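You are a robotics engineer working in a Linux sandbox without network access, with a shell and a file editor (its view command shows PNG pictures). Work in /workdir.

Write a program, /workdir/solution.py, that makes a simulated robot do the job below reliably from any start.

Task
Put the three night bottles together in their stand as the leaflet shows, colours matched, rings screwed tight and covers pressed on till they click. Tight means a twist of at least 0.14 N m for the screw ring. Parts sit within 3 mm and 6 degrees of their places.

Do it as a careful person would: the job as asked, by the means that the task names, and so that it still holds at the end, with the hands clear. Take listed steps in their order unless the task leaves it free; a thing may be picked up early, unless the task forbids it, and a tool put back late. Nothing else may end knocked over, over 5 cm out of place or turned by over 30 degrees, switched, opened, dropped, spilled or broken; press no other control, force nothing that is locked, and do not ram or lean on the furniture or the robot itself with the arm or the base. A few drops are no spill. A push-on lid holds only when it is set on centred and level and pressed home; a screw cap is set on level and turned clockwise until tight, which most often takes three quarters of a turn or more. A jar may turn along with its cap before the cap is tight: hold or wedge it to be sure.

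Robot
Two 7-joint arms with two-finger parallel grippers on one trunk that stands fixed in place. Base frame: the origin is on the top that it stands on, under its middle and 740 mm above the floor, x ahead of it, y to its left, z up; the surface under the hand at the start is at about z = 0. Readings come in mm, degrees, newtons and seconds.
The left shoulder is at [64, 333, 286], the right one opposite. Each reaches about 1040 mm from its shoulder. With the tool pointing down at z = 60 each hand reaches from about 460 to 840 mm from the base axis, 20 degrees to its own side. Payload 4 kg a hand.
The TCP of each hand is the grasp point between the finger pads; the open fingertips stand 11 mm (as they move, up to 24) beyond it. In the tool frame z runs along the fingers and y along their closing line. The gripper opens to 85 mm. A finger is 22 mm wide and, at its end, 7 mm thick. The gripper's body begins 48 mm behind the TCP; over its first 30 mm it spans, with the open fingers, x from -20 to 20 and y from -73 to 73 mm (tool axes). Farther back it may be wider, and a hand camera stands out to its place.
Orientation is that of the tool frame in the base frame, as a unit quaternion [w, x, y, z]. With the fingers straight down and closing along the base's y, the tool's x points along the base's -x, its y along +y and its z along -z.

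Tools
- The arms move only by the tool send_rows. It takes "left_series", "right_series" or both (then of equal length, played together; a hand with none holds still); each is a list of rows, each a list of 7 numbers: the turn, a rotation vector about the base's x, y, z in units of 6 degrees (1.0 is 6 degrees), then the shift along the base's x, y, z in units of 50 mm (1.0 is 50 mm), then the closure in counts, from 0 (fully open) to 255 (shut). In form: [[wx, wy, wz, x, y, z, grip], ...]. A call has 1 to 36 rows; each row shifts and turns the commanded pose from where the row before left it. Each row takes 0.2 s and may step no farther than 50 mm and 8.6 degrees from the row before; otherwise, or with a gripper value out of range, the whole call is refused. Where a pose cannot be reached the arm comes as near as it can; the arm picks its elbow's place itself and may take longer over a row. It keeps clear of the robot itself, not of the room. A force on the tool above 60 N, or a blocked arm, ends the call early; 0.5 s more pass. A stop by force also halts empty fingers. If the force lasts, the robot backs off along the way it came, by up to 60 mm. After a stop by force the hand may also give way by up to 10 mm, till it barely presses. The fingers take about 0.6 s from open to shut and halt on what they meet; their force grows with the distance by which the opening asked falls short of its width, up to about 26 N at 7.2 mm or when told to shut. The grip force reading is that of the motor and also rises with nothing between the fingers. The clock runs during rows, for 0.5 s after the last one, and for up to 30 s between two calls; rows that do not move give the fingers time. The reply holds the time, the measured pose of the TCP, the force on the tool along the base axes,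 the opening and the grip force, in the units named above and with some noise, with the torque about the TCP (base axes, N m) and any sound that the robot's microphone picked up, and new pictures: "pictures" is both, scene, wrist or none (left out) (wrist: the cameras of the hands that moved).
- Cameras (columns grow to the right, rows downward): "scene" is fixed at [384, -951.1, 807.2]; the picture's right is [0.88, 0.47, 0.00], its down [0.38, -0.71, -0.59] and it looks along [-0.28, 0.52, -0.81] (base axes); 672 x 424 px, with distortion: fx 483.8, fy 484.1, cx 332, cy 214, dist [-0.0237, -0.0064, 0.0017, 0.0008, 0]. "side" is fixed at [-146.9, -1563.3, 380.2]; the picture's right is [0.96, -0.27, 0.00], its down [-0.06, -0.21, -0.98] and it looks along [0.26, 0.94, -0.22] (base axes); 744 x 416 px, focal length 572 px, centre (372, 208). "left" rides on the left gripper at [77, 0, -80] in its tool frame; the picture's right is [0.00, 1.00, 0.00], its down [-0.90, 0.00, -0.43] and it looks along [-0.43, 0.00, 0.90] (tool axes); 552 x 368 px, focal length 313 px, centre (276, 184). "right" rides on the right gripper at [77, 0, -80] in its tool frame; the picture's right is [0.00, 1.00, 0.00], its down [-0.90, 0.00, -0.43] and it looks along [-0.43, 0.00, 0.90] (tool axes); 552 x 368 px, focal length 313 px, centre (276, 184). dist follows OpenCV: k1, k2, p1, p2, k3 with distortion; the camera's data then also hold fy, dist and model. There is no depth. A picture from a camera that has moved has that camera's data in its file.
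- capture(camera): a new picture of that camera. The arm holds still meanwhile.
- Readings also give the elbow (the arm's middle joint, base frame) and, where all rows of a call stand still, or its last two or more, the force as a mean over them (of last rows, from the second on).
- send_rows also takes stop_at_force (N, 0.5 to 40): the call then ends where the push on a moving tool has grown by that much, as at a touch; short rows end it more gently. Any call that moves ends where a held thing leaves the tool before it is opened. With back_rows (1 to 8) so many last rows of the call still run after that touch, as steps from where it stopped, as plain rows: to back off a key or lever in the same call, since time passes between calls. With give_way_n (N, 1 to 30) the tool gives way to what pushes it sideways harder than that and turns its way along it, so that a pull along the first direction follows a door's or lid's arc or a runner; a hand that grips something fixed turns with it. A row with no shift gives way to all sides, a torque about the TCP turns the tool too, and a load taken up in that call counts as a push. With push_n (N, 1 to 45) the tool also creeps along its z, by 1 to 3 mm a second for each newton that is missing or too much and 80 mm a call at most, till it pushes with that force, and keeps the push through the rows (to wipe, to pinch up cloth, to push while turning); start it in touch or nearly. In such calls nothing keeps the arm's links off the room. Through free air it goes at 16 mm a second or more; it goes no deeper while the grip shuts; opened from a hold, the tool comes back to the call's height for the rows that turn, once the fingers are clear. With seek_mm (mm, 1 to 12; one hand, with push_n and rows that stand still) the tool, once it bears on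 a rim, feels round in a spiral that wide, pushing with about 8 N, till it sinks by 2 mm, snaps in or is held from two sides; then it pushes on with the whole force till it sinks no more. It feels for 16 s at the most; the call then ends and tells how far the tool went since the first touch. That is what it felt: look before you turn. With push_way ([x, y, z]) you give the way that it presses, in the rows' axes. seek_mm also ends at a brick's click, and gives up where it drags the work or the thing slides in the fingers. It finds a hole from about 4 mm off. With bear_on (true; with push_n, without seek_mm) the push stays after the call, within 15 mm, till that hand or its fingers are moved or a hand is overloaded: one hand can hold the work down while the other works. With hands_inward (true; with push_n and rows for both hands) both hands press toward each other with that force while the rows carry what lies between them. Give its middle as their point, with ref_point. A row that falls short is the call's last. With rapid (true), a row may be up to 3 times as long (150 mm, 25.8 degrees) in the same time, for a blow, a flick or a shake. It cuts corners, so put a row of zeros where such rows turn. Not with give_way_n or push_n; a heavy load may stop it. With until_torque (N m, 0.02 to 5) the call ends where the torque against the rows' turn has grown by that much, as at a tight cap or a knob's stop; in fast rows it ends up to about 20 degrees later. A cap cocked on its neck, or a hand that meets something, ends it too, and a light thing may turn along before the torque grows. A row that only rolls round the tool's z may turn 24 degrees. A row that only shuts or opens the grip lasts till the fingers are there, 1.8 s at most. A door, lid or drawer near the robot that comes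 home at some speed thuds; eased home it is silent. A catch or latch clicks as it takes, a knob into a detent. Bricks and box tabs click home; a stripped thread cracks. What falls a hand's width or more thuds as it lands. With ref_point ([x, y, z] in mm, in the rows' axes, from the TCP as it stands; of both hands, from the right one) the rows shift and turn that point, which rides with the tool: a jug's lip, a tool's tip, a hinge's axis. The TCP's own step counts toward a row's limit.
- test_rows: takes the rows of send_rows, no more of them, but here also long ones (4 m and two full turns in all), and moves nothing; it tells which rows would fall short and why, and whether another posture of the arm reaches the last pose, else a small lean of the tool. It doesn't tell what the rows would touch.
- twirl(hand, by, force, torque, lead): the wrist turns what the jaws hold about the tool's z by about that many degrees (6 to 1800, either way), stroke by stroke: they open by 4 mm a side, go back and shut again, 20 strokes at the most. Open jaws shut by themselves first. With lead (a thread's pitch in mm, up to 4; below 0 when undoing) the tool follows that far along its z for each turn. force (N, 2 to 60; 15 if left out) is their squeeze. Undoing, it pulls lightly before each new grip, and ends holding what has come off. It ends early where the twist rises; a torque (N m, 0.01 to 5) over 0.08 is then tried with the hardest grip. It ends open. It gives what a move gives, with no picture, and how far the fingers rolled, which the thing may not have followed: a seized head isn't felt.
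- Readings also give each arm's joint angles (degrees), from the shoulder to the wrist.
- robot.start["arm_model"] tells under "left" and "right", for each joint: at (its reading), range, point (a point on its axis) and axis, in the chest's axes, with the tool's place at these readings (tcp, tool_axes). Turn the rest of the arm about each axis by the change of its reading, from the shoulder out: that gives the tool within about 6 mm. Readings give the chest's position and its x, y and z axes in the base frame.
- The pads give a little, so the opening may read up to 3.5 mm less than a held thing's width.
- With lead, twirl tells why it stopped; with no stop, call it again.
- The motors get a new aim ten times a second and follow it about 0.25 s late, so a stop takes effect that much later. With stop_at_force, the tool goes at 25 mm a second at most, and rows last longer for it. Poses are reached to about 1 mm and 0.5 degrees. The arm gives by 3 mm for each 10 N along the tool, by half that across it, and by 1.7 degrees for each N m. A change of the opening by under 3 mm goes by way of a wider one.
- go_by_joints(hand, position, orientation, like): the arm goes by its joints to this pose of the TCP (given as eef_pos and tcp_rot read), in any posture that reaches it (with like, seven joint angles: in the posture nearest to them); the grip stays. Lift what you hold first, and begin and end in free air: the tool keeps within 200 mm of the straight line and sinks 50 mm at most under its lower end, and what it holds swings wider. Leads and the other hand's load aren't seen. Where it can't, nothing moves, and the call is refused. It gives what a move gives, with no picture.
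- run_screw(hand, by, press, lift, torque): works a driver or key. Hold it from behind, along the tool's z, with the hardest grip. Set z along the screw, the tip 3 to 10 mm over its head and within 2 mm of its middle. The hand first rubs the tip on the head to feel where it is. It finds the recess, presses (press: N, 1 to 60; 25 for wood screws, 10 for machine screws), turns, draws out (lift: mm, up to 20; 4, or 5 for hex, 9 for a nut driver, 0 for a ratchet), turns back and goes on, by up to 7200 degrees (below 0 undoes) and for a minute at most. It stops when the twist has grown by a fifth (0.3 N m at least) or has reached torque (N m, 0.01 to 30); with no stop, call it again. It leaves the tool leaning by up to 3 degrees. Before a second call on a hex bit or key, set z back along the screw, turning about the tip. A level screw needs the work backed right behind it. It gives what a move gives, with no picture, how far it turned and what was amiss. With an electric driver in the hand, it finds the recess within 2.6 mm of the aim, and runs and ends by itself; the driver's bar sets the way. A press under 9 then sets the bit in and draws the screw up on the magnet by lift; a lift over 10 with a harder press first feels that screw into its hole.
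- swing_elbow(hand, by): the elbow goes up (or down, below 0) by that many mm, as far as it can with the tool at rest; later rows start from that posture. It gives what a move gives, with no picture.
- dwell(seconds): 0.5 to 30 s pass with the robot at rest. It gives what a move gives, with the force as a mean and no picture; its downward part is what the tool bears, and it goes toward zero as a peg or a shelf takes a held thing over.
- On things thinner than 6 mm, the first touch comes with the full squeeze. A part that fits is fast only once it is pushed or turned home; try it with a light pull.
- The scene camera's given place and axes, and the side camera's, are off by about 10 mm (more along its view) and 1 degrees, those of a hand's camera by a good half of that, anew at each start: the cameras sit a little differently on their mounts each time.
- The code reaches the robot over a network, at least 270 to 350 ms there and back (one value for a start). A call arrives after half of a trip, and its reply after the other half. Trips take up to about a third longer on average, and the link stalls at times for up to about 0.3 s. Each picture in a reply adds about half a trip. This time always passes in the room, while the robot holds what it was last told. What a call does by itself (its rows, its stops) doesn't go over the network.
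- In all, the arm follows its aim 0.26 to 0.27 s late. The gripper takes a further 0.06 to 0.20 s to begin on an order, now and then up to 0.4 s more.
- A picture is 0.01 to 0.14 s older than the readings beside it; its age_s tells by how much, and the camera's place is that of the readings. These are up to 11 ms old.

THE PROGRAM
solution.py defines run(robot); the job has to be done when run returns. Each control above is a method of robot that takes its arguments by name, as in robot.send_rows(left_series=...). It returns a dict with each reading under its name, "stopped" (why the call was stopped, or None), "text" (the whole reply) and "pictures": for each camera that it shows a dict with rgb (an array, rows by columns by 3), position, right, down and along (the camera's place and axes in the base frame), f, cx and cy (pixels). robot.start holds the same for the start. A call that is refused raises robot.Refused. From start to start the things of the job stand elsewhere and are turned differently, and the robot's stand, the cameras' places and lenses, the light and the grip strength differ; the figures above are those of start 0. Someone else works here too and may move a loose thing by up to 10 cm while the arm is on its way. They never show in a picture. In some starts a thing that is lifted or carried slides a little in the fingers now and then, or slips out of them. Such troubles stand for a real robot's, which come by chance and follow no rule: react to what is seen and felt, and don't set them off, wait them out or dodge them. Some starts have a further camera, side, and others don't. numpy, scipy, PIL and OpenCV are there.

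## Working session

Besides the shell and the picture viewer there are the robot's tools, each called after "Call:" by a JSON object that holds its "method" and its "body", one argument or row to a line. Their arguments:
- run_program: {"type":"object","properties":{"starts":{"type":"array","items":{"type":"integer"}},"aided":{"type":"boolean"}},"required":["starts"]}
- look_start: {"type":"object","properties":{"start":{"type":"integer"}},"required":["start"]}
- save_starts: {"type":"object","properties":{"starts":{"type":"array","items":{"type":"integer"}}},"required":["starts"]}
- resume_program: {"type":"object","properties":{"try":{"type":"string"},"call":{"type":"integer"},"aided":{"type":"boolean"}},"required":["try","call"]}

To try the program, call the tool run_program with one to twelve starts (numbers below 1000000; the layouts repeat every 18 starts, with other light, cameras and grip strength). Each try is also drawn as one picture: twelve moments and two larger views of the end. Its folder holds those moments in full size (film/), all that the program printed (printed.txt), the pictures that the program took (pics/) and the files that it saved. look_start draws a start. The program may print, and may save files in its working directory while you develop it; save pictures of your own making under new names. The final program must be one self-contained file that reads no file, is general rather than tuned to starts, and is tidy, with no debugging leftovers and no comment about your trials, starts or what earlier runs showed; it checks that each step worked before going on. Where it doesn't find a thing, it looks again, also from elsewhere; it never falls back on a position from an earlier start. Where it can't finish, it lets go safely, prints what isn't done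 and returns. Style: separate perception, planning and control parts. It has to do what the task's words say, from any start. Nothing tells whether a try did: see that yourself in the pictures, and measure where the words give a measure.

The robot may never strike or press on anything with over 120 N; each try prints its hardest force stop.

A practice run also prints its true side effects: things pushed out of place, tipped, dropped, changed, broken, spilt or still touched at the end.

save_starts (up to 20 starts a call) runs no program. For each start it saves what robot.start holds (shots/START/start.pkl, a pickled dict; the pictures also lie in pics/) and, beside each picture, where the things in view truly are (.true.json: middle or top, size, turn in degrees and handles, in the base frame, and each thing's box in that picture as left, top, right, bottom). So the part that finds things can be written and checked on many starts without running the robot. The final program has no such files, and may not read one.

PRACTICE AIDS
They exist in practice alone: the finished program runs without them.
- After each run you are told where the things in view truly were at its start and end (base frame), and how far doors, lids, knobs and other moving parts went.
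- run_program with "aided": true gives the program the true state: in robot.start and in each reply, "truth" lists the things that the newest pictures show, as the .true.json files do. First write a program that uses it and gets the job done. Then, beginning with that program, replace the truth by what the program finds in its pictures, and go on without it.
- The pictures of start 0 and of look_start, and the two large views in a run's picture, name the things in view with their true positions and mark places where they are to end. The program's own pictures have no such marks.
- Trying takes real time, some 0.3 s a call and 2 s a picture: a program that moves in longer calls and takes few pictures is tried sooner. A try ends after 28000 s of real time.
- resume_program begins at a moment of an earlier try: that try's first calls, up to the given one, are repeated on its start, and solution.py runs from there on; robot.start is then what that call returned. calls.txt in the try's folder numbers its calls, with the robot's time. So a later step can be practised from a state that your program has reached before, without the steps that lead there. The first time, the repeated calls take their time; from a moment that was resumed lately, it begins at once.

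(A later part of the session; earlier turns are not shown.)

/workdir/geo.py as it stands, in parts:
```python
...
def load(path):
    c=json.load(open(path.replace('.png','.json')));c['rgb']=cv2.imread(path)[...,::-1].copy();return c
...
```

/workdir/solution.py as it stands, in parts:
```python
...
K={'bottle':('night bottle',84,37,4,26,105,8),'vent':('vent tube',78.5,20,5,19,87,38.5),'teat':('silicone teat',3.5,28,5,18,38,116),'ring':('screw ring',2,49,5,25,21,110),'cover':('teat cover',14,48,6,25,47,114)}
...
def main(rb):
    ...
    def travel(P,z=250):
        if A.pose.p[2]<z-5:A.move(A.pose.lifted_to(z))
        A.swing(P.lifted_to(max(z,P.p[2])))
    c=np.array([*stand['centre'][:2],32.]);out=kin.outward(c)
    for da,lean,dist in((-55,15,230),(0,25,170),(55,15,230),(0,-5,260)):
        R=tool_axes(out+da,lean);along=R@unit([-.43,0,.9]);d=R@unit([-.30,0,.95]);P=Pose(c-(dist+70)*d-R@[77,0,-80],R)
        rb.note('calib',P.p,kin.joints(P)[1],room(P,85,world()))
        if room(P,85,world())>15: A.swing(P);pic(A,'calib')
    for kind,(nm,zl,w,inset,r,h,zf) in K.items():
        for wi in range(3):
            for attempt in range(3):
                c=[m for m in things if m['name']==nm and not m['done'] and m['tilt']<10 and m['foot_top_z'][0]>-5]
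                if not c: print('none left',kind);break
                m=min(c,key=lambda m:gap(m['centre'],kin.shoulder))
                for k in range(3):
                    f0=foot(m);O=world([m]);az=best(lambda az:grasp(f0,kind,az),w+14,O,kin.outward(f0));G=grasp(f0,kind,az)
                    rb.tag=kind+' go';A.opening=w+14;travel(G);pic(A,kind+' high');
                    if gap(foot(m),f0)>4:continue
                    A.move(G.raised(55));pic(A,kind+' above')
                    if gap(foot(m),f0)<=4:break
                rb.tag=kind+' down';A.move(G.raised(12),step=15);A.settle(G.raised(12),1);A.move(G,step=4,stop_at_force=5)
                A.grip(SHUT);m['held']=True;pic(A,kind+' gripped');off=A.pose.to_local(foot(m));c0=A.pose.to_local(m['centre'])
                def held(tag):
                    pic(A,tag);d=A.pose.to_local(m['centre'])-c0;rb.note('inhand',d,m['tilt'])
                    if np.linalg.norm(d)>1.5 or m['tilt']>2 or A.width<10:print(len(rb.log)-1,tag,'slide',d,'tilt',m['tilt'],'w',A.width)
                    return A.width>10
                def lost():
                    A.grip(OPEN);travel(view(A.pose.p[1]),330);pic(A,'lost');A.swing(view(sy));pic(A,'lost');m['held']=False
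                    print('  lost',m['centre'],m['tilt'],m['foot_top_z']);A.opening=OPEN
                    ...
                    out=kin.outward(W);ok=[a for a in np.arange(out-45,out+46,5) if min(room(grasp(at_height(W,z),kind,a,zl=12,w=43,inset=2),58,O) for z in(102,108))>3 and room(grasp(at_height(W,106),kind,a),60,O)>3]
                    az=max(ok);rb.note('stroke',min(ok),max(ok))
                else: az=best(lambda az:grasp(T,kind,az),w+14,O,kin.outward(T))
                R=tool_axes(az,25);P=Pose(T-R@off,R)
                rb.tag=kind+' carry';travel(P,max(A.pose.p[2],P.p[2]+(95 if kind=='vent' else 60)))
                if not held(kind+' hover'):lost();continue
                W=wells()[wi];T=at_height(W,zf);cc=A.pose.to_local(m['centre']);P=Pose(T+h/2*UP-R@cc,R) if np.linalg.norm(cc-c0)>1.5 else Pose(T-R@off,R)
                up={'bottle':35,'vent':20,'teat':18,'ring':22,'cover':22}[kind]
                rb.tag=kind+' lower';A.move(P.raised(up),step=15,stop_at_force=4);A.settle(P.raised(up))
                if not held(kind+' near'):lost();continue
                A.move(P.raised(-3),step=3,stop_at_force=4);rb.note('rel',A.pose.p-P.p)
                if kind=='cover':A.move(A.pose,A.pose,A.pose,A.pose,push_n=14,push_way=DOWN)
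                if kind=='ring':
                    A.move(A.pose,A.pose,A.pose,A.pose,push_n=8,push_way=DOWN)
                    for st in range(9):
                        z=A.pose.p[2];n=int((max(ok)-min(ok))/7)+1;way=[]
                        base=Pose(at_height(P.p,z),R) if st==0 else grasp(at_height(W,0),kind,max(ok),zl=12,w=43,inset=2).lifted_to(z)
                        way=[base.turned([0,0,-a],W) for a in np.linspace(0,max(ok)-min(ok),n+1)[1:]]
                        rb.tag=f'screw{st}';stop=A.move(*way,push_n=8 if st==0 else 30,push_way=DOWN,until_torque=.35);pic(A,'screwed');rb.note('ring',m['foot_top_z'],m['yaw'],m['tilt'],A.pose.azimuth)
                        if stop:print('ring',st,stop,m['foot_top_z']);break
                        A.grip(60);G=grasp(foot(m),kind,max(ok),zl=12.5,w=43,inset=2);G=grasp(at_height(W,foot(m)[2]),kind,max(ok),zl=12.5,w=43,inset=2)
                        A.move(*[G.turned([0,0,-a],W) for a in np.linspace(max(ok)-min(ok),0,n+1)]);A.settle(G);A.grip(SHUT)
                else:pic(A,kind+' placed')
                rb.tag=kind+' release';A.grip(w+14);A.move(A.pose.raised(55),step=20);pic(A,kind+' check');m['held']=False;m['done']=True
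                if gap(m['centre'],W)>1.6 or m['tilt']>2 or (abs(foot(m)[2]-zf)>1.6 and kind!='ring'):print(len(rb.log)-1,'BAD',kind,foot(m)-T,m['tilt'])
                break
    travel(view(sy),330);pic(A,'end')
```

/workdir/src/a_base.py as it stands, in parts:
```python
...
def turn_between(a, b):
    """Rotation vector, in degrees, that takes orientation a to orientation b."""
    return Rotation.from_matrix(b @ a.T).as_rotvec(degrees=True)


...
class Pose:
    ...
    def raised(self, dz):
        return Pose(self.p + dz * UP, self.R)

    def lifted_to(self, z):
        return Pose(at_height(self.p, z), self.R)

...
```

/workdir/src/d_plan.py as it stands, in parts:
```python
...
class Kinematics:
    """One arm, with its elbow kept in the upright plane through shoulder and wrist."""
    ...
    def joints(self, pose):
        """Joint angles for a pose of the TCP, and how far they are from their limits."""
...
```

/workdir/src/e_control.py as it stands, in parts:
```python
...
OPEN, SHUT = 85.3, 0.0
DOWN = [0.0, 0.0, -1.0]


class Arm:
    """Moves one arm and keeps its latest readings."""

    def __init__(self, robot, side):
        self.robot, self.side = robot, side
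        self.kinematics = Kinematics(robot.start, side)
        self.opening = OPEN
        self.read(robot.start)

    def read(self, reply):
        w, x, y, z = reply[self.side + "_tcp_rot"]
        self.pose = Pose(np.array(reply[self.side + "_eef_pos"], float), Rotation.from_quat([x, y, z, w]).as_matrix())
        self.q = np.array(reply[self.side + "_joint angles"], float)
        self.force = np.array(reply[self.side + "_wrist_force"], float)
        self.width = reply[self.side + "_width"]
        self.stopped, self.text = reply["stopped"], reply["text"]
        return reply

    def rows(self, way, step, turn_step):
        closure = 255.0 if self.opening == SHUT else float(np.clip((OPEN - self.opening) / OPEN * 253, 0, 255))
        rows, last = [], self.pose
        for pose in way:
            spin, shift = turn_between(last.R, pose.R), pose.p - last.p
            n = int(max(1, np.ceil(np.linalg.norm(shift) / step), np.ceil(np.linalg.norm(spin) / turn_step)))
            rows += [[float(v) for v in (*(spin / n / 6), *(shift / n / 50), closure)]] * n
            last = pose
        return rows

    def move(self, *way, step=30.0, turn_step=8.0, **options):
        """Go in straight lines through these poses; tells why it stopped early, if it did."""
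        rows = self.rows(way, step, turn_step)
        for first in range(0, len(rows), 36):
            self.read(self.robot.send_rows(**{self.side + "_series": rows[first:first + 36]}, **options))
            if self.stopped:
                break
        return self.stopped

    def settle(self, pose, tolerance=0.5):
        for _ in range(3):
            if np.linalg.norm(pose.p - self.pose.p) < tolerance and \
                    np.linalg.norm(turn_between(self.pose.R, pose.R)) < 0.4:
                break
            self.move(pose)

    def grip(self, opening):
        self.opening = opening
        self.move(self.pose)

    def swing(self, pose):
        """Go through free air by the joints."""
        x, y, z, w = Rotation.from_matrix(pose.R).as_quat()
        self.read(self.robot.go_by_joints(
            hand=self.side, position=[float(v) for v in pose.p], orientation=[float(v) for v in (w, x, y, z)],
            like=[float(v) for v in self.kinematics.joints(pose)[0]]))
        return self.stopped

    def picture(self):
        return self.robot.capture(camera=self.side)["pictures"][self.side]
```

```bash
cd /workdir; python3 - <<'E'
s=open('src/e_control.py').read()
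a=s.index('class Arm:')
s=s[:a]+'''class Arm:
    """Moves one arm, and keeps its latest readings and the pose that it aims at."""

    def __init__(self, robot, side):
        self.robot, self.side = robot, side
        self.kinematics = Kinematics(robot.start, side)
        self.opening = OPEN
        self.read(robot.start)
        self.aim = self.pose

    def read(self, reply):
        w, x, y, z = reply[self.side + "_tcp_rot"]
        self.pose = Pose(np.array(reply[self.side + "_eef_pos"], float), Rotation.from_quat([x, y, z, w]).as_matrix())
        self.q = np.array(reply[self.side + "_joint angles"], float)
        self.force = np.array(reply[self.side + "_wrist_force"], float)
        self.width = reply[self.side + "_width"]
        self.stopped, self.text = reply["stopped"], reply["text"]

    def move(self, *way, step=30.0, turn_step=8.4, **options):
        """Go in straight lines through these poses; tells why it stopped early, if it did."""
        closure = 255.0 if self.opening == SHUT else float(np.clip((OPEN - self.opening) / OPEN * 253, 0, 255))
        rows = []
        for pose in way:
            spin, shift = turn_between(self.aim.R, pose.R), pose.p - self.aim.p
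            n = int(max(1, np.ceil(np.linalg.norm(shift) / step), np.ceil(np.linalg.norm(spin) / turn_step)))
            rows += [[float(v) for v in (*(spin / n / 6), *(shift / n / 50), closure)]] * n
            self.aim = pose
        for first in range(0, len(rows), 36):
            self.read(self.robot.send_rows(**{self.side + "_series": rows[first:first + 36]}, **options))
            if self.stopped:
                self.aim = self.pose
                break
        if "push_n" in options and not self.stopped:
            self.aim = self.aim.lifted_to(self.pose.p[2] - GIVE * self.force[2])
        return self.stopped

    def settle(self, tolerance=1.5):
        """In free air, take out what the arm's aim has drifted."""
        for _ in range(2):
            goal = self.aim
            if np.linalg.norm(goal.p - self.pose.p) < tolerance and \\
                    np.linalg.norm(turn_between(self.pose.R, goal.R)) < 0.8:
                break
            self.aim = self.pose
            self.move(goal)

    def grip(self, opening):
        self.opening = opening
        self.move(self.aim)

    def swing(self, pose):
        """Go through free air by the joints."""
        x, y, z, w = Rotation.from_matrix(pose.R).as_quat()
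        self.read(self.robot.go_by_joints(
            hand=self.side, position=[float(v) for v in pose.p], orientation=[float(v) for v in (w, x, y, z)],
            like=[float(v) for v in self.kinematics.joints(pose)[0]]))
        self.aim = self.pose if self.stopped else pose
        return self.stopped

    def picture(self):
        return self.robot.capture(camera=self.side)["pictures"][self.side]
'''
s=s.replace("DOWN = [","GIVE = 0.33  # mm that the arm yields for each N\nDOWN = [")
open('src/e_control.py','w').write(s)
s=open('solution.py').read()
s=s.replace('k*85*','k*88*')
s=s.replace("A.move(G.raised(12),step=15);A.settle(G.raised(12),1);A.move(G,step=4,stop_at_force=5)","A.move(G,step=5,stop_at_force=5)")
s=s.replace("A.move(P.raised(up),step=15,stop_at_force=4);A.settle(P.raised(up))","A.move(P.raised(up),step=25)")
s=s.replace("A.move(A.pose,A.pose,A.pose,A.pose,push","A.move(A.aim,A.aim,A.aim,push").replace("A.settle(G);","A.settle();")
s=s.replace("if A.pose.p[2]<z-5:A.move(A.pose.lifted_to(z))","if A.pose.p[2]<z-5:A.move(A.aim.lifted_to(z),step=45)")
s=s.replace("    for kind,(nm,zl,w,inset,r,h,zf) in K.items():\n","    for kind,(nm,zl,w,inset,r,h,zf) in list(K.items())[:STAGES]:\n").replace("K={","STAGES=1\nK={")
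open('solution.py','w').write(s)
E
```

```text
(no output)
```

Call:
{"method": "run_program", "body": {
  "starts": [1,2,3,4,5,7],
  "aided": true
}}

```text
start 1: the program ran to its end; ended at 134 s after 79 calls; force stops 0; side effects: none; picture: runs/016_start1/film.png
truly, at the start (base frame, mm): bottle stand middle [182.0, -341.0, 16.0], turned -89.0 degrees; night bottle middle [156.0, -42.0, 57.0], turned -93.0 degrees; vent tube middle [252.0, 28.0, 55.0], turned -93.0 degrees; silicone teat middle [110.0, -557.0, 23.0], turned -88.0 degrees; night bottle middle [151.0, -118.0, 57.0], turned -93.0 degrees; vent tube middle [247.0, -48.0, 55.0], turned -93.0 degrees; silicone teat middle [112.0, -633.0, 23.0], turned -88.0 degrees; night bottle middle [160.0, 33.0, 57.0], turned -93.0 degrees; vent tube middle [243.0, -124.0, 55.0], turned -93.0 degrees; silicone teat middle [114.0, -709.0, 23.0], turned -88.0 degrees; screw ring middle [189.0, -706.0, 14.0], turned 92.0 degrees; teat cover middle [262.0, -628.0, 28.0], turned 92.0 degrees; screw ring middle [185.0, -555.0, 14.0], turned 92.0 degrees; teat cover middle [264.0, -704.0, 28.0], turned 92.0 degrees; screw ring middle [187.0, -631.0, 14.0], turned 92.0 degrees; teat cover middle [260.0, -552.0, 28.0], turned 92.0 degrees
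truly, at the end (base frame, mm): bottle stand middle [182.0, -341.0, 16.0], turned -89.0 degrees; night bottle middle [182.0, -341.0, 61.0], turned -168.0 degrees; vent tube middle [252.0, 28.0, 55.0], turned -93.0 degrees; silicone teat middle [110.0, -557.0, 23.0], turned -88.0 degrees; night bottle middle [180.0, -252.0, 61.0], turned -123.0 degrees; vent tube middle [247.0, -48.0, 55.0], turned -93.0 degrees; silicone teat middle [112.0, -633.0, 23.0], turned -88.0 degrees; night bottle middle [184.0, -429.0, 61.0], turned 152.0 degrees; vent tube middle [243.0, -124.0, 55.0], turned -93.0 degrees; silicone teat middle [114.0, -709.0, 23.0], turned -88.0 degrees; screw ring middle [189.0, -706.0, 14.0], turned 92.0 degrees; teat cover middle [262.0, -628.0, 28.0], turned 92.0 degrees; screw ring middle [185.0, -555.0, 14.0], turned 92.0 degrees; teat cover middle [264.0, -704.0, 28.0], turned 92.0 degrees; screw ring middle [187.0, -631.0, 14.0], turned 92.0 degrees; teat cover middle [260.0, -552.0, 28.0], turned 92.0 degrees
real 184.71299815177917 sim 133.5 calls 80

start 2: the program ran to its end; ended at 133 s after 79 calls; force stops 0; side effects: none; picture: runs/016_start2/film.png
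truly, at the start (base frame, mm): bottle stand middle [191.0, -341.0, 16.0], turned -100.0 degrees; night bottle middle [173.0, -49.0, 57.0], turned -89.0 degrees; vent tube middle [263.0, 28.0, 55.0], turned -89.0 degrees; silicone teat middle [126.0, -553.0, 23.0], turned -89.0 degrees; night bottle middle [174.0, -125.0, 57.0], turned -89.0 degrees; vent tube middle [265.0, -48.0, 55.0], turned -89.0 degrees; silicone teat middle [128.0, -629.0, 23.0], turned -89.0 degrees; night bottle middle [171.0, 27.0, 57.0], turned -89.0 degrees; vent tube middle [266.0, -124.0, 55.0], turned -89.0 degrees; silicone teat middle [130.0, -705.0, 23.0], turned -89.0 degrees; screw ring middle [205.0, -704.0, 14.0], turned 91.0 degrees; teat cover middle [278.0, -626.0, 28.0], turned 91.0 degrees; screw ring middle [201.0, -552.0, 14.0], turned 91.0 degrees; teat cover middle [280.0, -702.0, 28.0], turned 91.0 degrees; screw ring middle [203.0, -628.0, 14.0], turned 91.0 degrees; teat cover middle [276.0, -550.0, 28.0], turned 91.0 degrees
truly, at the end (base frame, mm): bottle stand middle [191.0, -341.0, 16.0], turned -100.0 degrees; night bottle middle [190.0, -341.0, 61.0], turned -173.0 degrees; vent tube middle [263.0, 28.0, 55.0], turned -89.0 degrees; silicone teat middle [126.0, -553.0, 23.0], turned -89.0 degrees; night bottle middle [206.0, -254.0, 61.0], turned -124.0 degrees; vent tube middle [265.0, -48.0, 55.0], turned -89.0 degrees; silicone teat middle [128.0, -629.0, 23.0], turned -89.0 degrees; night bottle middle [175.0, -427.0, 61.0], turned 155.0 degrees; vent tube middle [266.0, -124.0, 55.0], turned -89.0 degrees; silicone teat middle [130.0, -705.0, 23.0], turned -89.0 degrees; screw ring middle [205.0, -704.0, 14.0], turned 91.0 degrees; teat cover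 middle [278.0, -626.0, 28.0], turned 91.0 degrees; screw ring middle [201.0, -552.0, 14.0], turned 91.0 degrees; teat cover middle [280.0, -702.0, 28.0], turned 91.0 degrees; screw ring middle [203.0, -628.0, 14.0], turned 91.0 degrees; teat cover middle [276.0, -550.0, 28.0], turned 91.0 degrees
52 bottle near slide [-0.3  0.3  2. ] tilt 0 w 36.5
69 bottle hover slide [3.1 0.4 1.5] tilt 1 w 36.6
71 bottle near slide [2.9 0.3 1.7] tilt 2 w 36.6
real 181.5287959575653 sim 132.0 calls 80

start 3: the program ran to its end; ended at 135 s after 79 calls; force stops 0; side effects: none; picture: runs/016_start3/film.png
truly, at the start (base frame, mm): bottle stand middle [171.0, -335.0, 16.0], turned -89.0 degrees; night bottle middle [155.0, -19.0, 57.0], turned -76.0 degrees; vent tube middle [225.0, 77.0, 55.0], turned -76.0 degrees; silicone teat middle [70.0, -568.0, 23.0], turned -87.0 degrees; night bottle middle [173.0, -93.0, 57.0], turned -76.0 degrees; vent tube middle [244.0, 3.0, 55.0], turned -76.0 degrees; silicone teat middle [74.0, -644.0, 23.0], turned -87.0 degrees; night bottle middle [136.0, 55.0, 57.0], turned -76.0 degrees; vent tube middle [263.0, -70.0, 55.0], turned -76.0 degrees; silicone teat middle [79.0, -720.0, 23.0], turned -87.0 degrees; screw ring middle [153.0, -715.0, 14.0], turned 93.0 degrees; teat cover middle [224.0, -635.0, 28.0], turned 93.0 degrees; screw ring middle [145.0, -563.0, 14.0], turned 93.0 degrees; teat cover middle [228.0, -711.0, 28.0], turned 93.0 degrees; screw ring middle [149.0, -639.0, 14.0], turned 93.0 degrees; teat cover middle [220.0, -559.0, 28.0], turned 93.0 degrees
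truly, at the end (base frame, mm): bottle stand middle [171.0, -335.0, 16.0], turned -89.0 degrees; night bottle middle [171.0, -335.0, 61.0], turned -156.0 degrees; vent tube middle [225.0, 77.0, 55.0], turned -76.0 degrees; silicone teat middle [70.0, -568.0, 23.0], turned -87.0 degrees; night bottle middle [170.0, -247.0, 61.0], turned -116.0 degrees; vent tube middle [244.0, 3.0, 55.0], turned -76.0 degrees; silicone teat middle [74.0, -644.0, 23.0], turned -87.0 degrees; night bottle middle [172.0, -422.0, 61.0], turned 164.0 degrees; vent tube middle [263.0, -70.0, 55.0], turned -76.0 degrees; silicone teat middle [79.0, -720.0, 23.0], turned -87.0 degrees; screw ring middle [153.0, -715.0, 14.0], turned 93.0 degrees; teat cover middle [224.0, -635.0, 28.0], turned 93.0 degrees; screw ring middle [145.0, -563.0, 14.0], turned 93.0 degrees; teat cover middle [228.0, -711.0, 28.0], turned 93.0 degrees; screw ring middle [149.0, -639.0, 14.0], turned 93.0 degrees; teat cover middle [220.0, -559.0, 28.0], turned 93.0 degrees
real 183.39924669265747 sim 134.2 calls 80

start 4: the program ran to its end; ended at 134 s after 79 calls; force stops 0; side effects: none; picture: runs/016_start4/film.png
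truly, at the start (base frame, mm): bottle stand middle [189.0, -344.0, 16.0], turned -82.0 degrees; night bottle middle [167.0, -46.0, 57.0], turned -76.0 degrees; vent tube middle [239.0, 50.0, 55.0], turned -76.0 degrees; silicone teat middle [103.0, -550.0, 23.0], turned -91.0 degrees; night bottle middle [185.0, -120.0, 57.0], turned -76.0 degrees; vent tube middle [257.0, -24.0, 55.0], turned -76.0 degrees; silicone teat middle [101.0, -626.0, 23.0], turned -91.0 degrees; night bottle middle [149.0, 28.0, 57.0], turned -76.0 degrees; vent tube middle [274.0, -98.0, 55.0], turned -76.0 degrees; silicone teat middle [100.0, -702.0, 23.0], turned -91.0 degrees; screw ring middle [175.0, -704.0, 14.0], turned 89.0 degrees; teat cover middle [251.0, -629.0, 28.0], turned 89.0 degrees; screw ring middle [177.0, -552.0, 14.0], turned 89.0 degrees; teat cover middle [250.0, -705.0, 28.0], turned 89.0 degrees; screw ring middle [176.0, -628.0, 14.0], turned 89.0 degrees; teat cover middle [252.0, -553.0, 28.0], turned 89.0 degrees
truly, at the end (base frame, mm): bottle stand middle [189.0, -344.0, 16.0], turned -82.0 degrees; night bottle middle [190.0, -344.0, 61.0], turned -156.0 degrees; vent tube middle [239.0, 50.0, 55.0], turned -76.0 degrees; silicone teat middle [103.0, -550.0, 23.0], turned -91.0 degrees; night bottle middle [176.0, -257.0, 61.0], turned -122.0 degrees; vent tube middle [257.0, -24.0, 55.0], turned -76.0 degrees; silicone teat middle [101.0, -626.0, 23.0], turned -91.0 degrees; night bottle middle [201.0, -431.0, 61.0], turned 174.0 degrees; vent tube middle [274.0, -98.0, 55.0], turned -76.0 degrees; silicone teat middle [100.0, -702.0, 23.0], turned -91.0 degrees; screw ring middle [175.0, -704.0, 14.0], turned 89.0 degrees; teat cover middle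 [251.0, -629.0, 28.0], turned 89.0 degrees; screw ring middle [177.0, -552.0, 14.0], turned 89.0 degrees; teat cover middle [250.0, -705.0, 28.0], turned 89.0 degrees; screw ring middle [176.0, -628.0, 14.0], turned 89.0 degrees; teat cover middle [252.0, -553.0, 28.0], turned 89.0 degrees
real 184.13986229896545 sim 133.7 calls 80

start 5: the program ran to its end; ended at 135 s after 79 calls; force stops 0; side effects: none; picture: runs/016_start5/film.png
truly, at the start (base frame, mm): bottle stand middle [190.0, -327.0, 16.0], turned -91.0 degrees; night bottle middle [168.0, -18.0, 57.0], turned -91.0 degrees; vent tube middle [261.0, 57.0, 55.0], turned -91.0 degrees; silicone teat middle [82.0, -549.0, 23.0], turned -88.0 degrees; night bottle middle [167.0, -94.0, 57.0], turned -91.0 degrees; vent tube middle [260.0, -19.0, 55.0], turned -91.0 degrees; silicone teat middle [85.0, -625.0, 23.0], turned -88.0 degrees; night bottle middle [169.0, 58.0, 57.0], turned -91.0 degrees; vent tube middle [259.0, -95.0, 55.0], turned -91.0 degrees; silicone teat middle [88.0, -701.0, 23.0], turned -88.0 degrees; screw ring middle [163.0, -698.0, 14.0], turned 92.0 degrees; teat cover middle [235.0, -619.0, 28.0], turned 92.0 degrees; screw ring middle [157.0, -546.0, 14.0], turned 92.0 degrees; teat cover middle [238.0, -694.0, 28.0], turned 92.0 degrees; screw ring middle [160.0, -622.0, 14.0], turned 92.0 degrees; teat cover middle [232.0, -543.0, 28.0], turned 92.0 degrees
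truly, at the end (base frame, mm): bottle stand middle [190.0, -327.0, 16.0], turned -91.0 degrees; night bottle middle [190.0, -327.0, 61.0], turned -161.0 degrees; vent tube middle [261.0, 57.0, 55.0], turned -91.0 degrees; silicone teat middle [82.0, -549.0, 23.0], turned -88.0 degrees; night bottle middle [192.0, -239.0, 61.0], turned -121.0 degrees; vent tube middle [260.0, -19.0, 55.0], turned -91.0 degrees; silicone teat middle [85.0, -625.0, 23.0], turned -88.0 degrees; night bottle middle [188.0, -415.0, 61.0], turned 160.0 degrees; vent tube middle [259.0, -95.0, 55.0], turned -91.0 degrees; silicone teat middle [88.0, -701.0, 23.0], turned -88.0 degrees; screw ring middle [163.0, -698.0, 14.0], turned 92.0 degrees; teat cover middle [235.0, -619.0, 28.0], turned 92.0 degrees; screw ring middle [157.0, -546.0, 14.0], turned 92.0 degrees; teat cover middle [238.0, -694.0, 28.0], turned 92.0 degrees; screw ring middle [160.0, -622.0, 14.0], turned 92.0 degrees; teat cover middle [232.0, -543.0, 28.0], turned 92.0 degrees
real 185.10178995132446 sim 134.8 calls 80

start 7: the program ran to its end; ended at 160 s after 80 calls; force stops 0; side effects: none; picture: runs/016_start7/film.png
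truly, at the start (base frame, mm): bottle stand middle [161.0, 156.0, 16.0], turned -87.0 degrees; night bottle middle [174.0, 504.0, 57.0], turned -94.0 degrees; vent tube middle [270.0, 574.0, 55.0], turned -94.0 degrees; silicone teat middle [107.0, -47.0, 23.0], turned -90.0 degrees; night bottle middle [169.0, 428.0, 57.0], turned -94.0 degrees; vent tube middle [265.0, 498.0, 55.0], turned -94.0 degrees; silicone teat middle [107.0, -123.0, 23.0], turned -90.0 degrees; night bottle middle [179.0, 580.0, 57.0], turned -94.0 degrees; vent tube middle [260.0, 422.0, 55.0], turned -94.0 degrees; silicone teat middle [106.0, -199.0, 23.0], turned -90.0 degrees; screw ring middle [181.0, -199.0, 14.0], turned 90.0 degrees; teat cover middle [257.0, -124.0, 28.0], turned 90.0 degrees; screw ring middle [182.0, -47.0, 14.0], turned 90.0 degrees; teat cover middle [256.0, -200.0, 28.0], turned 90.0 degrees; screw ring middle [182.0, -123.0, 14.0], turned 90.0 degrees; teat cover middle [257.0, -48.0, 28.0], turned 90.0 degrees
truly, at the end (base frame, mm): bottle stand middle [161.0, 156.0, 16.0], turned -87.0 degrees; night bottle middle [161.0, 155.0, 61.0], turned 152.0 degrees; vent tube middle [270.0, 574.0, 55.0], turned -94.0 degrees; silicone teat middle [107.0, -47.0, 23.0], turned -90.0 degrees; night bottle middle [157.0, 244.0, 61.0], turned 171.0 degrees; vent tube middle [265.0, 498.0, 55.0], turned -94.0 degrees; silicone teat middle [107.0, -123.0, 23.0], turned -90.0 degrees; night bottle middle [165.0, 68.0, 61.0], turned 131.0 degrees; vent tube middle [260.0, 422.0, 55.0], turned -94.0 degrees; silicone teat middle [106.0, -199.0, 23.0], turned -90.0 degrees; screw ring middle [181.0, -199.0, 14.0], turned 90.0 degrees; teat cover middle [257.0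, -124.0, 28.0], turned 90.0 degrees; screw ring middle [182.0, -47.0, 14.0], turned 90.0 degrees; teat cover middle [256.0, -200.0, 28.0], turned 90.0 degrees; screw ring middle [182.0, -123.0, 14.0], turned 90.0 degrees; teat cover middle [257.0, -48.0, 28.0], turned 90.0 degrees
real 215.17710494995117 sim 159.1 calls 81
```

```bash
cd /workdir; python3 - <<'E'
import pickle,numpy as np
L=pickle.load(open('runs/015_start0/log.pkl','rb'))
for a,e in zip(L,L[1:]):
    if e['tag']=='screwed' and e['name']=='capture':
        r=a['reply'];p=np.array(r['right_eef_pos'])
        T=[t for t in e['reply']['truth'] if np.linalg.norm(np.array(t['centre'][:2])-p[:2])<25 and ('ring' in t['name'] or 'night' in t['name'])]
        print(a['n'],a['tag'],p,r['right_wrist_force'],r['right_ft_torque'],r['right_width'],[(t['name'][-4:],t['yaw'],t['foot_top_z'][0],t['tilt']) for t in T],(r['stopped'] or '')[:20])
E
```

```text
254 screw0 [ 200.6 -259.9  142.2] [-0.2, 1.1, 6.7] [0.04, -0.13, 0.05] 47.9 [('ttle', -127.0, 8.0, 3), ('ring', -153.0, 117.0, 2)] 
262 screw1 [ 199.3 -258.2  158.6] [-1.3, 5.7, 31.2] [0.3, -0.02, 0.12] 25.2 [('ttle', -130.0, 8.0, 2), ('ring', 124.0, 105.0, 14)] 
270 screw2 [ 197.7 -259.2  142. ] [-2.3, 5.6, 33.0] [0.27, 0.04, 0.05] 42.8 [('ttle', -126.0, 7.0, 1), ('ring', 48.0, 105.0, 1)] 
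277 screw3 [ 197.8 -259.4  140.9] [-1.6, 5.9, 29.1] [0.24, -0.09, 0.02] 42.8 [('ttle', -127.0, 7.0, 1), ('ring', -41.0, 104.0, 1)] 
285 screw4 [ 197.5 -259.4  139.8] [-2.0, 3.5, 29.1] [0.14, 0.04, 0.01] 42.3 [('ttle', -128.0, 7.0, 1), ('ring', -130.0, 103.0, 1)] 
292 screw5 [ 197.4 -259.   138.8] [-2.8, 5.4, 29.0] [0.16, 0.02, 0.04] 43.0 [('ttle', -127.0, 7.0, 1), ('ring', 141.0, 102.0, 1)] 
299 screw6 [ 197.8 -259.1  137.9] [-1.5, 4.5, 29.8] [0.18, 0.05, 0.15] 42.5 [('ttle', -129.0, 7.0, 1), ('ring', 53.0, 101.0, 1)] 
307 screw7 [ 197.5 -259.   138.2] [-0.3, -0.6, 3.3] [-0.04, 0.0, 0.0] 42.6 [('ttle', -133.0, 8.0, 0), ('ring', 39.0, 102.0, 0)] stopped in row 3 (ri
334 screw0 [ 188.5 -348.1  125.5] [-0.6, -0.4, 7.1] [-0.01, 0.15, 0.0] 47.5 [('ttle', -172.0, 8.0, 0), ('ring', 173.0, 101.0, 0)] 
342 screw1 [ 186.5 -345.5  137.2] [-0.2, 4.0, 29.1] [-0.04, 0.02, 0.25] 42.6 [('ttle', -173.0, 8.0, 0), ('ring', 85.0, 101.0, 0)] 
350 screw2 [ 186.6 -345.8  135. ] [0.8, 2.6, 30.9] [-0.05, 0.06, 0.24] 47.6 [('ttle', -173.0, 8.0, 0), ('ring', -5.0, 101.0, 0)] 
358 screw3 [ 186.9 -345.9  136.3] [1.7, 1.6, 30.0] [-0.26, 0.38, 0.22] 45.3 [('ttle', -174.0, 8.0, 1), ('ring', -94.0, 101.0, 1)] 
366 screw4 [ 187.1 -346.   137.3] [-0.4, 1.6, 29.0] [-0.11, 0.02, 0.24] 42.7 [('ttle', -174.0, 8.0, 0), ('ring', 176.0, 101.0, 0)] 
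372 screw5 [ 187.  -345.8  136.4] [1.3, 3.3, 30.2] [-0.15, 0.24, 0.21] 44.7 [('ttle', -175.0, 8.0, 0), ('ring', 86.0, 101.0, 0)] 
380 screw6 [ 186.5 -345.7  136.1] [1.2, 1.2, 30.1] [-0.17, 0.24, 0.27] 45.5 [('ttle', -176.0, 8.0, 1), ('ring', -3.0, 101.0, 1)] 
388 screw7 [ 187.6 -346.5  137.5] [1.4, 0.1, 30.0] [-0.04, 0.06, 0.19] 42.3 [('ttle', -176.0, 8.0, 0), ('ring', -93.0, 101.0, 0)] 
396 screw8 [ 185.5 -345.   136.5] [-3.5, 1.7, 29.0] [0.28, -0.27, 0.21] 45.2 [('ttle', 179.0, 8.0, 1), ('ring', 178.0, 101.0, 1)] 
427 screw0 [ 175.  -433.   125.6] [-0.2, -1.2, 9.6] [0.03, -0.17, 0.05] 47.8 [('ttle', 151.0, 8.0, 1), ('ring', 141.0, 101.0, 1)] 
435 screw1 [ 174.6 -432.   136.7] [-2.1, -3.4, 29.1] [-0.03, -0.12, 0.26] 44.8 [('ttle', 148.0, 8.0, 2), ('ring', 54.0, 101.0, 2)] 
443 screw2 [ 173.7 -433.6  137.3] [-3.2, -5.3, 31.4] [-0.15, 0.01, 0.22] 43.2 [('ttle', 147.0, 8.0, 0), ('ring', -32.0, 101.0, 0)] 
451 screw3 [ 173.3 -433.4  137.4] [-1.1, -5.6, 30.0] [-0.14, 0.33, 0.23] 42.6 [('ttle', 148.0, 8.0, 0), ('ring', -108.0, 101.0, 0)] 
459 screw4 [ 173.8 -433.5  137.3] [-2.4, -6.5, 27.6] [-0.12, 0.21, 0.24] 42.6 [('ttle', 147.0, 8.0, 0), ('ring', 176.0, 101.0, 0)] 
467 screw5 [ 173.7 -431.7  137.2] [-3.0, -1.4, 32.3] [-0.08, -0.04, 0.23] 42.7 [('ttle', 146.0, 8.0, 0), ('ring', 88.0, 101.0, 0)] 
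475 screw6 [ 173.9 -431.7  137.1] [-4.0, -0.6, 29.0] [-0.1, -0.06, 0.23] 42.9 [('ttle', 145.0, 8.0, 0), ('ring', -3.0, 101.0, 0)] 
481 screw7 [ 173.7 -431.3  137.4] [-3.0, -1.1, 29.6] [0.0, 0.04, 0.22] 42.5 [('ttle', 144.0, 8.0, 0), ('ring', -93.0, 101.0, 0)] 
489 screw8 [ 174.2 -431.1  137.2] [-1.6, -0.9, 32.6] [0.01, 0.1, 0.23] 42.7 [('ttle', 143.0, 8.0, 0), ('ring', 177.0, 101.0, 0)] 
```

```bash
cd /workdir; grep -E "^(33[0-6]|42[2-9]|25[0-4]) |rel" runs/015_start0/trace.txt | cut -c1-250 | sed -n '8,60p'; echo; tail -22 runs/006_start0/printed.txt | cut -c1-330; echo; head -24 runs/007_start0/printed.txt | cut -c1-330
```

```text
86 [143s/199] bottle release send  p=[174.5, -431.1, 136.8] F=[-0.2, -0.4, 0.0] w=50.9  
87 [144s/201] bottle release send  p=[173.4, -430.4, 191.3] F=[-0.2, -0.2, -0.2] w=50.9  
   # rel [ 0.4  0.9 -0.5]
110 [177s/248] vent release send  p=[202.1, -256.7, 142.6] F=[0.4, 0.3, 1.1] w=34.1  
111 [178s/250] vent release send  p=[201.8, -255.6, 197.6] F=[1.0, 0.7, -0.3] w=34.1  
   # rel [-0.4 -0.2 -0.7]
134 [210s/296] vent release send  p=[189.7, -343.6, 142.6] F=[0.4, -0.6, -0.4] w=35.0  
135 [211s/298] vent release send  p=[189.8, -342.8, 197.3] F=[-0.2, -0.2, -1.6] w=35.0  
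   # rel [ 0.4 -0.4 -0.1]
159 [246s/350] vent release send  p=[178.1, -432.5, 142.9] F=[-0.4, -0.6, -0.1] w=34.8  
160 [248s/351] vent release send  p=[176.6, -432.3, 198.0] F=[0.7, -0.3, 1.1] w=34.8  
   # rel [0.8 0.6 6. ]
182 [281s/391] teat release send  p=[203.4, -256.8, 151.6] F=[0.1, -0.4, 0.3] w=42.0  
183 [282s/392] teat release send  p=[202.9, -258.0, 205.1] F=[-0.1, 0.0, -0.3] w=42.0  
   # rel [ 0.5 -0.2  0.1]
208 [320s/436] teat release send  p=[190.4, -344.8, 144.9] F=[-0.4, 0.3, -0.1] w=41.8  
209 [321s/437] teat release send  p=[190.6, -345.2, 199.7] F=[0.4, 0.6, 0.3] w=41.8  
   # rel [-0.4  0.7  8.5]
232 [353s/475] teat release send  p=[176.3, -430.8, 154.0] F=[0.6, 0.0, -0.3] w=42.9  
233 [355s/475] teat release send  p=[176.6, -431.6, 208.4] F=[-1.2, -0.2, -0.3] w=42.9  
250 [384s/508] ring lower send  p=[197.6, -256.9, 156.1] F=[-0.7, 0.4, -0.6] w=47.9  
251 pic ring near
252 [386s/512] ring near send {'stop_at_force': 4} p=[197.6, -257.6, 142.7] F=[0.1, -0.6, 0.1] w=47.9 stopped in row 7 (right hand): the force on the tool changed by as much as was asked; the commanded pose now lies on the row's line, as far along as
   # rel [-0.  -0.7  8.2]
253 [388s/515] ring near send {'push_n': 8} p=[197.8, -257.3, 142.4] F=[-0.8, -0.6, 8.9] w=47.9  
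254 [391s/523] screw0 send {'push_n': 8, 'until_torque': 0.35} p=[200.6, -259.9, 142.2] F=[-0.2, 1.1, 6.7] w=47.9  
309 [497s/704] ring release send  p=[197.5, -258.8, 138.1] F=[-0.2, -0.4, 0.2] w=62.8  
310 [498s/705] ring release send  p=[197.5, -257.5, 192.3] F=[-0.5, 0.1, -0.3] w=62.8  
330 [532s/755] ring lower send  p=[189.2, -343.8, 156.6] F=[-0.4, 1.2, -0.2] w=47.5  
331 pic ring near
332 [535s/760] ring near send {'stop_at_force': 4} p=[189.2, -343.7, 132.0] F=[0.1, 0.2, 0.2] w=47.5  
   # rel [-0.  -0.6 -2.1]
333 [536s/766] ring near send {'push_n': 8} p=[189.3, -343.4, 125.4] F=[-0.2, 0.7, 4.8] w=47.5  
334 [540s/780] screw0 send {'push_n': 8, 'until_torque': 0.35} p=[188.5, -348.1, 125.5] F=[-0.6, -0.4, 7.1] w=47.5  
335 pic screwed
336 [542s/787] screwed send  p=[188.5, -348.1, 125.4] F=[-0.7, -0.1, 0.5] w=60.2  
404 [676s/1087] ring release send  p=[186.3, -344.3, 136.8] F=[1.0, 0.0, -0.5] w=63.6  
405 [677s/1089] ring release send  p=[186.7, -343.9, 191.9] F=[0.7, -0.4, -0.2] w=63.6  
422 [706s/1124] ring lower send {'stop_at_force': 4} p=[176.5, -429.3, 156.6] F=[-0.2, -0.2, -1.0] w=48.5  
423 [707s/1126] ring lower send  p=[177.6, -428.6, 156.8] F=[0.5, 0.7, -0.4] w=48.5  
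424 pic ring near
425 [710s/1134] ring near send {'stop_at_force': 4} p=[177.9, -428.7, 139.8] F=[0.6, 0.0, -0.9] w=48.5 stopped in row 8 (right hand): the force on the tool changed by as much as was asked; the commanded pose now lies on the row's line, as far along a
   # rel [ 0.7 -0.2  5.2]
426 [711s/1139] ring near send {'push_n': 8} p=[178.2, -428.8, 134.7] F=[0.5, -2.6, 6.3] w=48.5  
427 [715s/1152] screw0 send {'push_n': 8, 'until_torque': 0.35} p=[175.0, -433.0, 125.6] F=[-0.2, -1.2, 9.6] w=47.8  
428 pic screwed
429 [717s/1160] screwed send  p=[175.0, -433.2, 125.6] F=[0.4, 0.4, 0.1] w=60.4  
496 [856s/1519] ring release send  p=[175.1, -429.3, 136.9] F=[0.0, 0.6, -0.2] w=63.3  
497 [858s/1520] ring release send  p=[173.9, -428.7, 191.0] F=[0.2, 1.2, -0.3] w=63.3  
   # rel [ 0.8 -0.5  8.3]
518 [889s/1561] cover release send  p=[203.4, -259.0, 156.1] F=[0.1, 0.0, 1.0] w=62.0  
519 [890s/1562] cover release send  p=[202.4, -258.4, 206.6] F=[-0.3, -0.4, -0.4] w=62.0  
   # rel [ 0.8 -0.2 -0.4]

      right joints allow a turn about the tool's z of: [230.0, -290.0]
      T screw ring [198.0, -556.0, 14.0] 90.0 0 [4.0, 25.0]
[117.2] right lifted p=[ 196.1 -558.7  250.8] azt=[-100.19   24.84] q=[-68.7  14.3   4.7 106.6 -12.   81.9 -22.7] F=[ 0.6  0.1 -0.1] T=[-0.02  0.   -0.01] w=48.8 gf=25.9 stop=None
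      right joints allow a turn about the tool's z of: [160.0, -210.0]
      T screw ring [197.0, -555.0, 237.0] 89.0 1 [226.0, 247.0]
[121.3] right jump want [ 188.97 -343.73  250.  ] [ -6.55   0.02   0.   124.07   0.06  80.9    0.12] p=[ 189.1 -343.5  249.7] azt=[-6.34 24.76] q=[-15.4   0.1  -8.9 123.9   0.1  80.8   0.1] F=[-0.5 -0.1  0.2] T=[ 0.03 -0.02 -0.01] w=48.8 gf=26.1 stop=None
[122.3] right over p=[ 188.3 -345.1  223.2] azt=[-6.59 25.46] q=[-15.3   3.4  -8.8 127.    0.4  75.1  -0.3] F=[-1.4  0.   0.6] T=[-0.02 -0.02 -0.01] w=48.8 gf=25.9 stop=None
      right joints allow a turn about the tool's z of: [170.0, -170.0]
      T screw ring [184.0, -344.0, 209.0] -177.0 0 [198.0, 219.0]
[125.8] right  p=[ 189.  -342.3  161.9] azt=[-6.57 24.87] q=[-14.1  11.1  -9.  133.7   1.2  60.2  -2.5] F=[-0.3  0.2 -0.4] T=[ 0.03  0.   -0.01] w=48.8 gf=26.1 stop=None
      right joints allow a turn about the tool's z of: [180.0, -290.0]
[126.8] right settle p=[ 189.7 -343.4  161.8] azt=[-6.09 24.87] q=[-14.1  11.2  -9.  133.6   1.4  60.2  -2.3] F=[ 0.4 -0.3 -0.4] T=[ 0.03 -0.03  0.03] w=48.8 gf=26.4 stop=None
      right joints allow a turn about the tool's z of: [180.0, -290.0]
[127.8] right settle p=[ 188.7 -343.9  162.9] azt=[-6.07 24.86] q=[-14.2  10.9  -9.  133.7   1.5  60.4  -2.1] F=[ 0.4  0.7 -0.3] T=[-0.01 -0.02 -0.01] w=48.8 gf=25.0 stop=None
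      right joints allow a turn about the tool's z of: [180.0, -290.0]
[130.9] right down p=[ 188.4 -344.5  135. ] azt=[-6.57 24.87] q=[-13.8  15.5  -8.5 136.2   2.1  53.4  -3.1] F=[ 0.  -0.1 -0.7] T=[ 0.02 -0.01  0.01] w=48.8 gf=25.8 stop=stopped in row 11 (right hand): the force on the tool changed by as much as was asked; the commanded pose now lies on the row's line, as far along as the tool go
      right joints allow a turn about the tool's z of: [260.0, -290.0] | stopped in row 11 (right hand): the force on the tool changed by as much as was asked; the commanded pose now lies on the row's line, as far along as the tool got
      T silicone teat [184.0, -344.0, 135.0] 24.0 0 [116.0, 154.0]
      T night bottle [185.0, -344.0, 61.0] -157.0 0 [8.0, 113.0]
      T vent tube [185.0, -344.0, 82.0] -141.0 0 [38.0, 125.0]
      T screw ring [184.0, -344.0, 121.0] -177.0 1 [110.0, 132.0]
   rel [-0.57 -0.77  7.6 ]

[133.1] right push p=[ 188.4 -344.6  131.2] azt=[-6.56 24.98] q=[-13.8  16.2  -8.4 136.4   2.2  52.5  -3.1] F=[-0.5 -1.4  5.6] T=[0.04 0.04 0.  ] w=48.8 gf=26.1 stop=None
      T stand [185.0, -344.0, 16.0] y-98 t0 [0.0, 32.0] ; teat [184.0, -344.0, 135.0] y24 t0 [116.0, 154.0] ; bottle [184.0, -344.0, 61.0] y-157 t0 [8.0, 113.0] ; tube [185.0, -344.0, 82.0] y-141 t0 [38.0, 125.0] ; ring [184.0, -344.0, 117.0] y-177 t0 [107.0, 127.0]
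[136.1] right turn p=[ 187.4 -346.5  130.7] azt=[-45.03  25.11] q=[-25.6  14.7   1.4 139.  -10.2  50.8  -9.8] F=[ 0.8 -0.2  7.3] T=[ 0.01 -0.06 -0.01] w=48.8 gf=25.8 stop=None
      T stand [185.0, -344.0, 16.0] y-98 t0 [0.0, 32.0] ; teat [184.0, -344.0, 135.0] y23 t0 [116.0, 154.0] ; bottle [184.0, -344.0, 61.0] y-158 t0 [8.0, 113.0] ; tube [185.0, -344.0, 82.0] y-142 t0 [38.0, 125.0] ; ring [184.0, -344.0, 117.0] y145 t0 [106.0, 127.0]
    tz -0.008480000000000001
[137.9] right grip p=[ 187.4 -346.7  130.8] azt=[-44.92  25.22] q=[-25.6  14.7   1.4 139.  -10.1  50.9  -9.8] F=[ 0.5 -0.2 -0.4] T=[ 0.01 -0.02  0.  ] w=61.7 gf=0.0 stop=None
      T stand [185.0, -344.0, 16.0] y-98 t0 [0.0, 32.0] ; teat [184.0, -344.0, 135.0] y23 t0 [116.0, 154.0] ; bottle [184.0, -345.0, 61.0] y-158 t0 [8.0, 113.0] ; tube [185.0, -344.0, 82.0] y-142 t0 [38.0, 125.0] ; ring [184.0, -345.0, 117.0] y145 t0 [106.0, 127.0]
[140.9] right back p=[ 188.2 -341.   128.4] azt=[39.87 25.25] q=[  1.5  16.  -19.  139.5  16.8  50.8   5.5] F=[0.  0.6 0.4] T=[ 0.01  0.01 -0.04] w=61.7 gf=0.1 stop=None
[142.9] right grip p=[ 188.6 -340.9  128.6] azt=[39.99 25.14] q=[  1.5  15.9 -19.  139.5  16.8  50.8   5.6] F=[-0.3  0.4 -0.7] T=[0.03 0.01 0.02] w=47.5 gf=25.5 stop=None
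      T stand [185.0, -344.0, 16.0] y-98 t0 [0.0, 32.0] ; teat [184.0, -344.0, 135.0] y23 t0 [116.0, 154.0] ; bottle [184.0, -344.0, 61.0] y-158 t0 [8.0, 113.0] ; tube [185.0, -344.0, 82.0] y-142 t0 [38.0, 125.0] ; ring [184.0, -344.0, 117.0] y145 t0 [107.0, 127.0]
[147.3] right turn p=[ 188.5 -348.3  127.2] azt=[-45.02  25.48] q=[-25.2  15.6   2.6 139.  -10.7  50.2  -8.5] F=[0.6 1.2 6.8] T=[ 0.03 -0.02  0.03] w=47.5 gf=25.5 stop=None
      T stand [185.0, -344.0, 16.0] y-98 t0 [0.0, 32.0] ; teat [185.0, -344.0, 135.0] y17 t0 [116.0, 154.0] ; bottle [184.0, -344.0, 60.0] y-164 t0 [8.0, 113.0] ; tube [185.0, -344.0, 81.0] y-148 t0 [38.0, 125.0] ; ring [185.0, -344.0, 116.0] y60 t0 [105.0, 126.0]
    tz 0.03678000000000001
[149.1] right grip p=[ 188.8 -348.3  127.4] azt=[-45.11  25.32] q=[-25.   15.6   2.6 138.9 -10.6  50.2  -8.8] F=[-0.1 -0.2  0. ] T=[-0.01 -0.01  0.01] w=62.3 gf=0.1 stop=None
      T stand [185.0, -344.0, 16.0] y-98 t0 [0.0, 32.0] ; teat [184.0, -344.0, 135.0] y17 t0 [116.0, 154.0] ; bottle [184.0, -345.0, 61.0] y-164 t0 [8.0, 113.0] ; tube [185.0, -344.0, 82.0] y-147 t0 [38.0, 125.0] ; ring [184.0, -345.0, 116.0] y60 t0 [106.0, 126.0]
[152.3] right back p=[ 188.7 -339.5  126. ] azt=[40.31 25.26] q=[  3.2  16.5 -17.9 139.6  17.   50.2   5. ] F=[-0.1  0.7  0. ] T=[-0.02 -0.05  0.01] w=62.3 gf=0.2 stop=None
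[154.0] right grip p=[ 188.8 -339.7  125.5] azt=[40.17 25.34] q=[  3.   16.6 -17.8 139.6  16.9  50.1   5.2] F=[-0.6 -0.2  0.3] T=[-0.02 -0.01  0.  ] w=48.3 gf=26.1 stop=None
      T stand [185.0, -344.0, 16.0] y-98 t0 [0.0, 32.0] ; teat [183.0, -343.0, 135.0] y19 t0 [116.0, 154.0] ; bottle [184.0, -344.0, 61.0] y-164 t0 [8.0, 113.0] ; tube [184.0, -344.0, 81.0] y-147 t0 [38.0, 125.0] ; ring [184.0, -344.0, 116.0] y60 t0 [105.0, 126.0]
[158.5] right turn p=[ 189.5 -348.   124.6] azt=[-45.08  25.38] q=[-24.1  16.2   3.5 139.1 -11.   49.6  -8.4] F=[-0.6 -1.3  6.4] T=[-0.07 -0.02  0.01] w=48.3 gf=25.7 stop=None
      T stand [185.0, -344.0, 16.0] y-98 t0 [0.0, 32.0] ; teat [185.0, -342.0, 135.0] y16 t1 [116.0, 154.0] ; bottle [185.0, -344.0, 61.0] y-166 t1 [8.0, 113.0] ; tube [184.0, -343.0, 82.0] y-150 t1 [38.0, 125.0] ; ring [185.0, -343.0, 115.0] y-25 t1 [104.0, 125.0]
    tz 0.0017499999999999998
[160.5] right grip p=[ 189.7 -348.1  124.7] azt=[-45.1   25.43] q=[-24.1  16.2   3.5 139.1 -11.   49.6  -8.4] F=[-0.1 -0.8 -0.7] T=[ 0.01 -0.01 -0.01] w=62.7 gf=0.1 stop=None
      T stand [185.0, -344.0, 16.0] y-98 t0 [0.0, 32.0] ; teat [184.0, -344.0, 135.0] y16 t0 [116.0, 154.0] ; bottle [185.0, -344.0, 61.0] y-166 t0 [8.0, 113.0] ; tube [184.0, -344.0, 82.0] y-150 t0 [38.0, 125.0] ; ring [185.0, -344.0, 115.0] y-25 t0 [105.0, 125.0]
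[163.5] right back p=[ 189.4 -339.6  122.3] azt=[39.9  25.29] q=[  4.   17.2 -16.6 139.7  16.9  49.4   5.1] F=[-0.4  0.4 -0.2] T=[0.01 0.01 0.03] w=62.7 gf=0.1 stop=None
```

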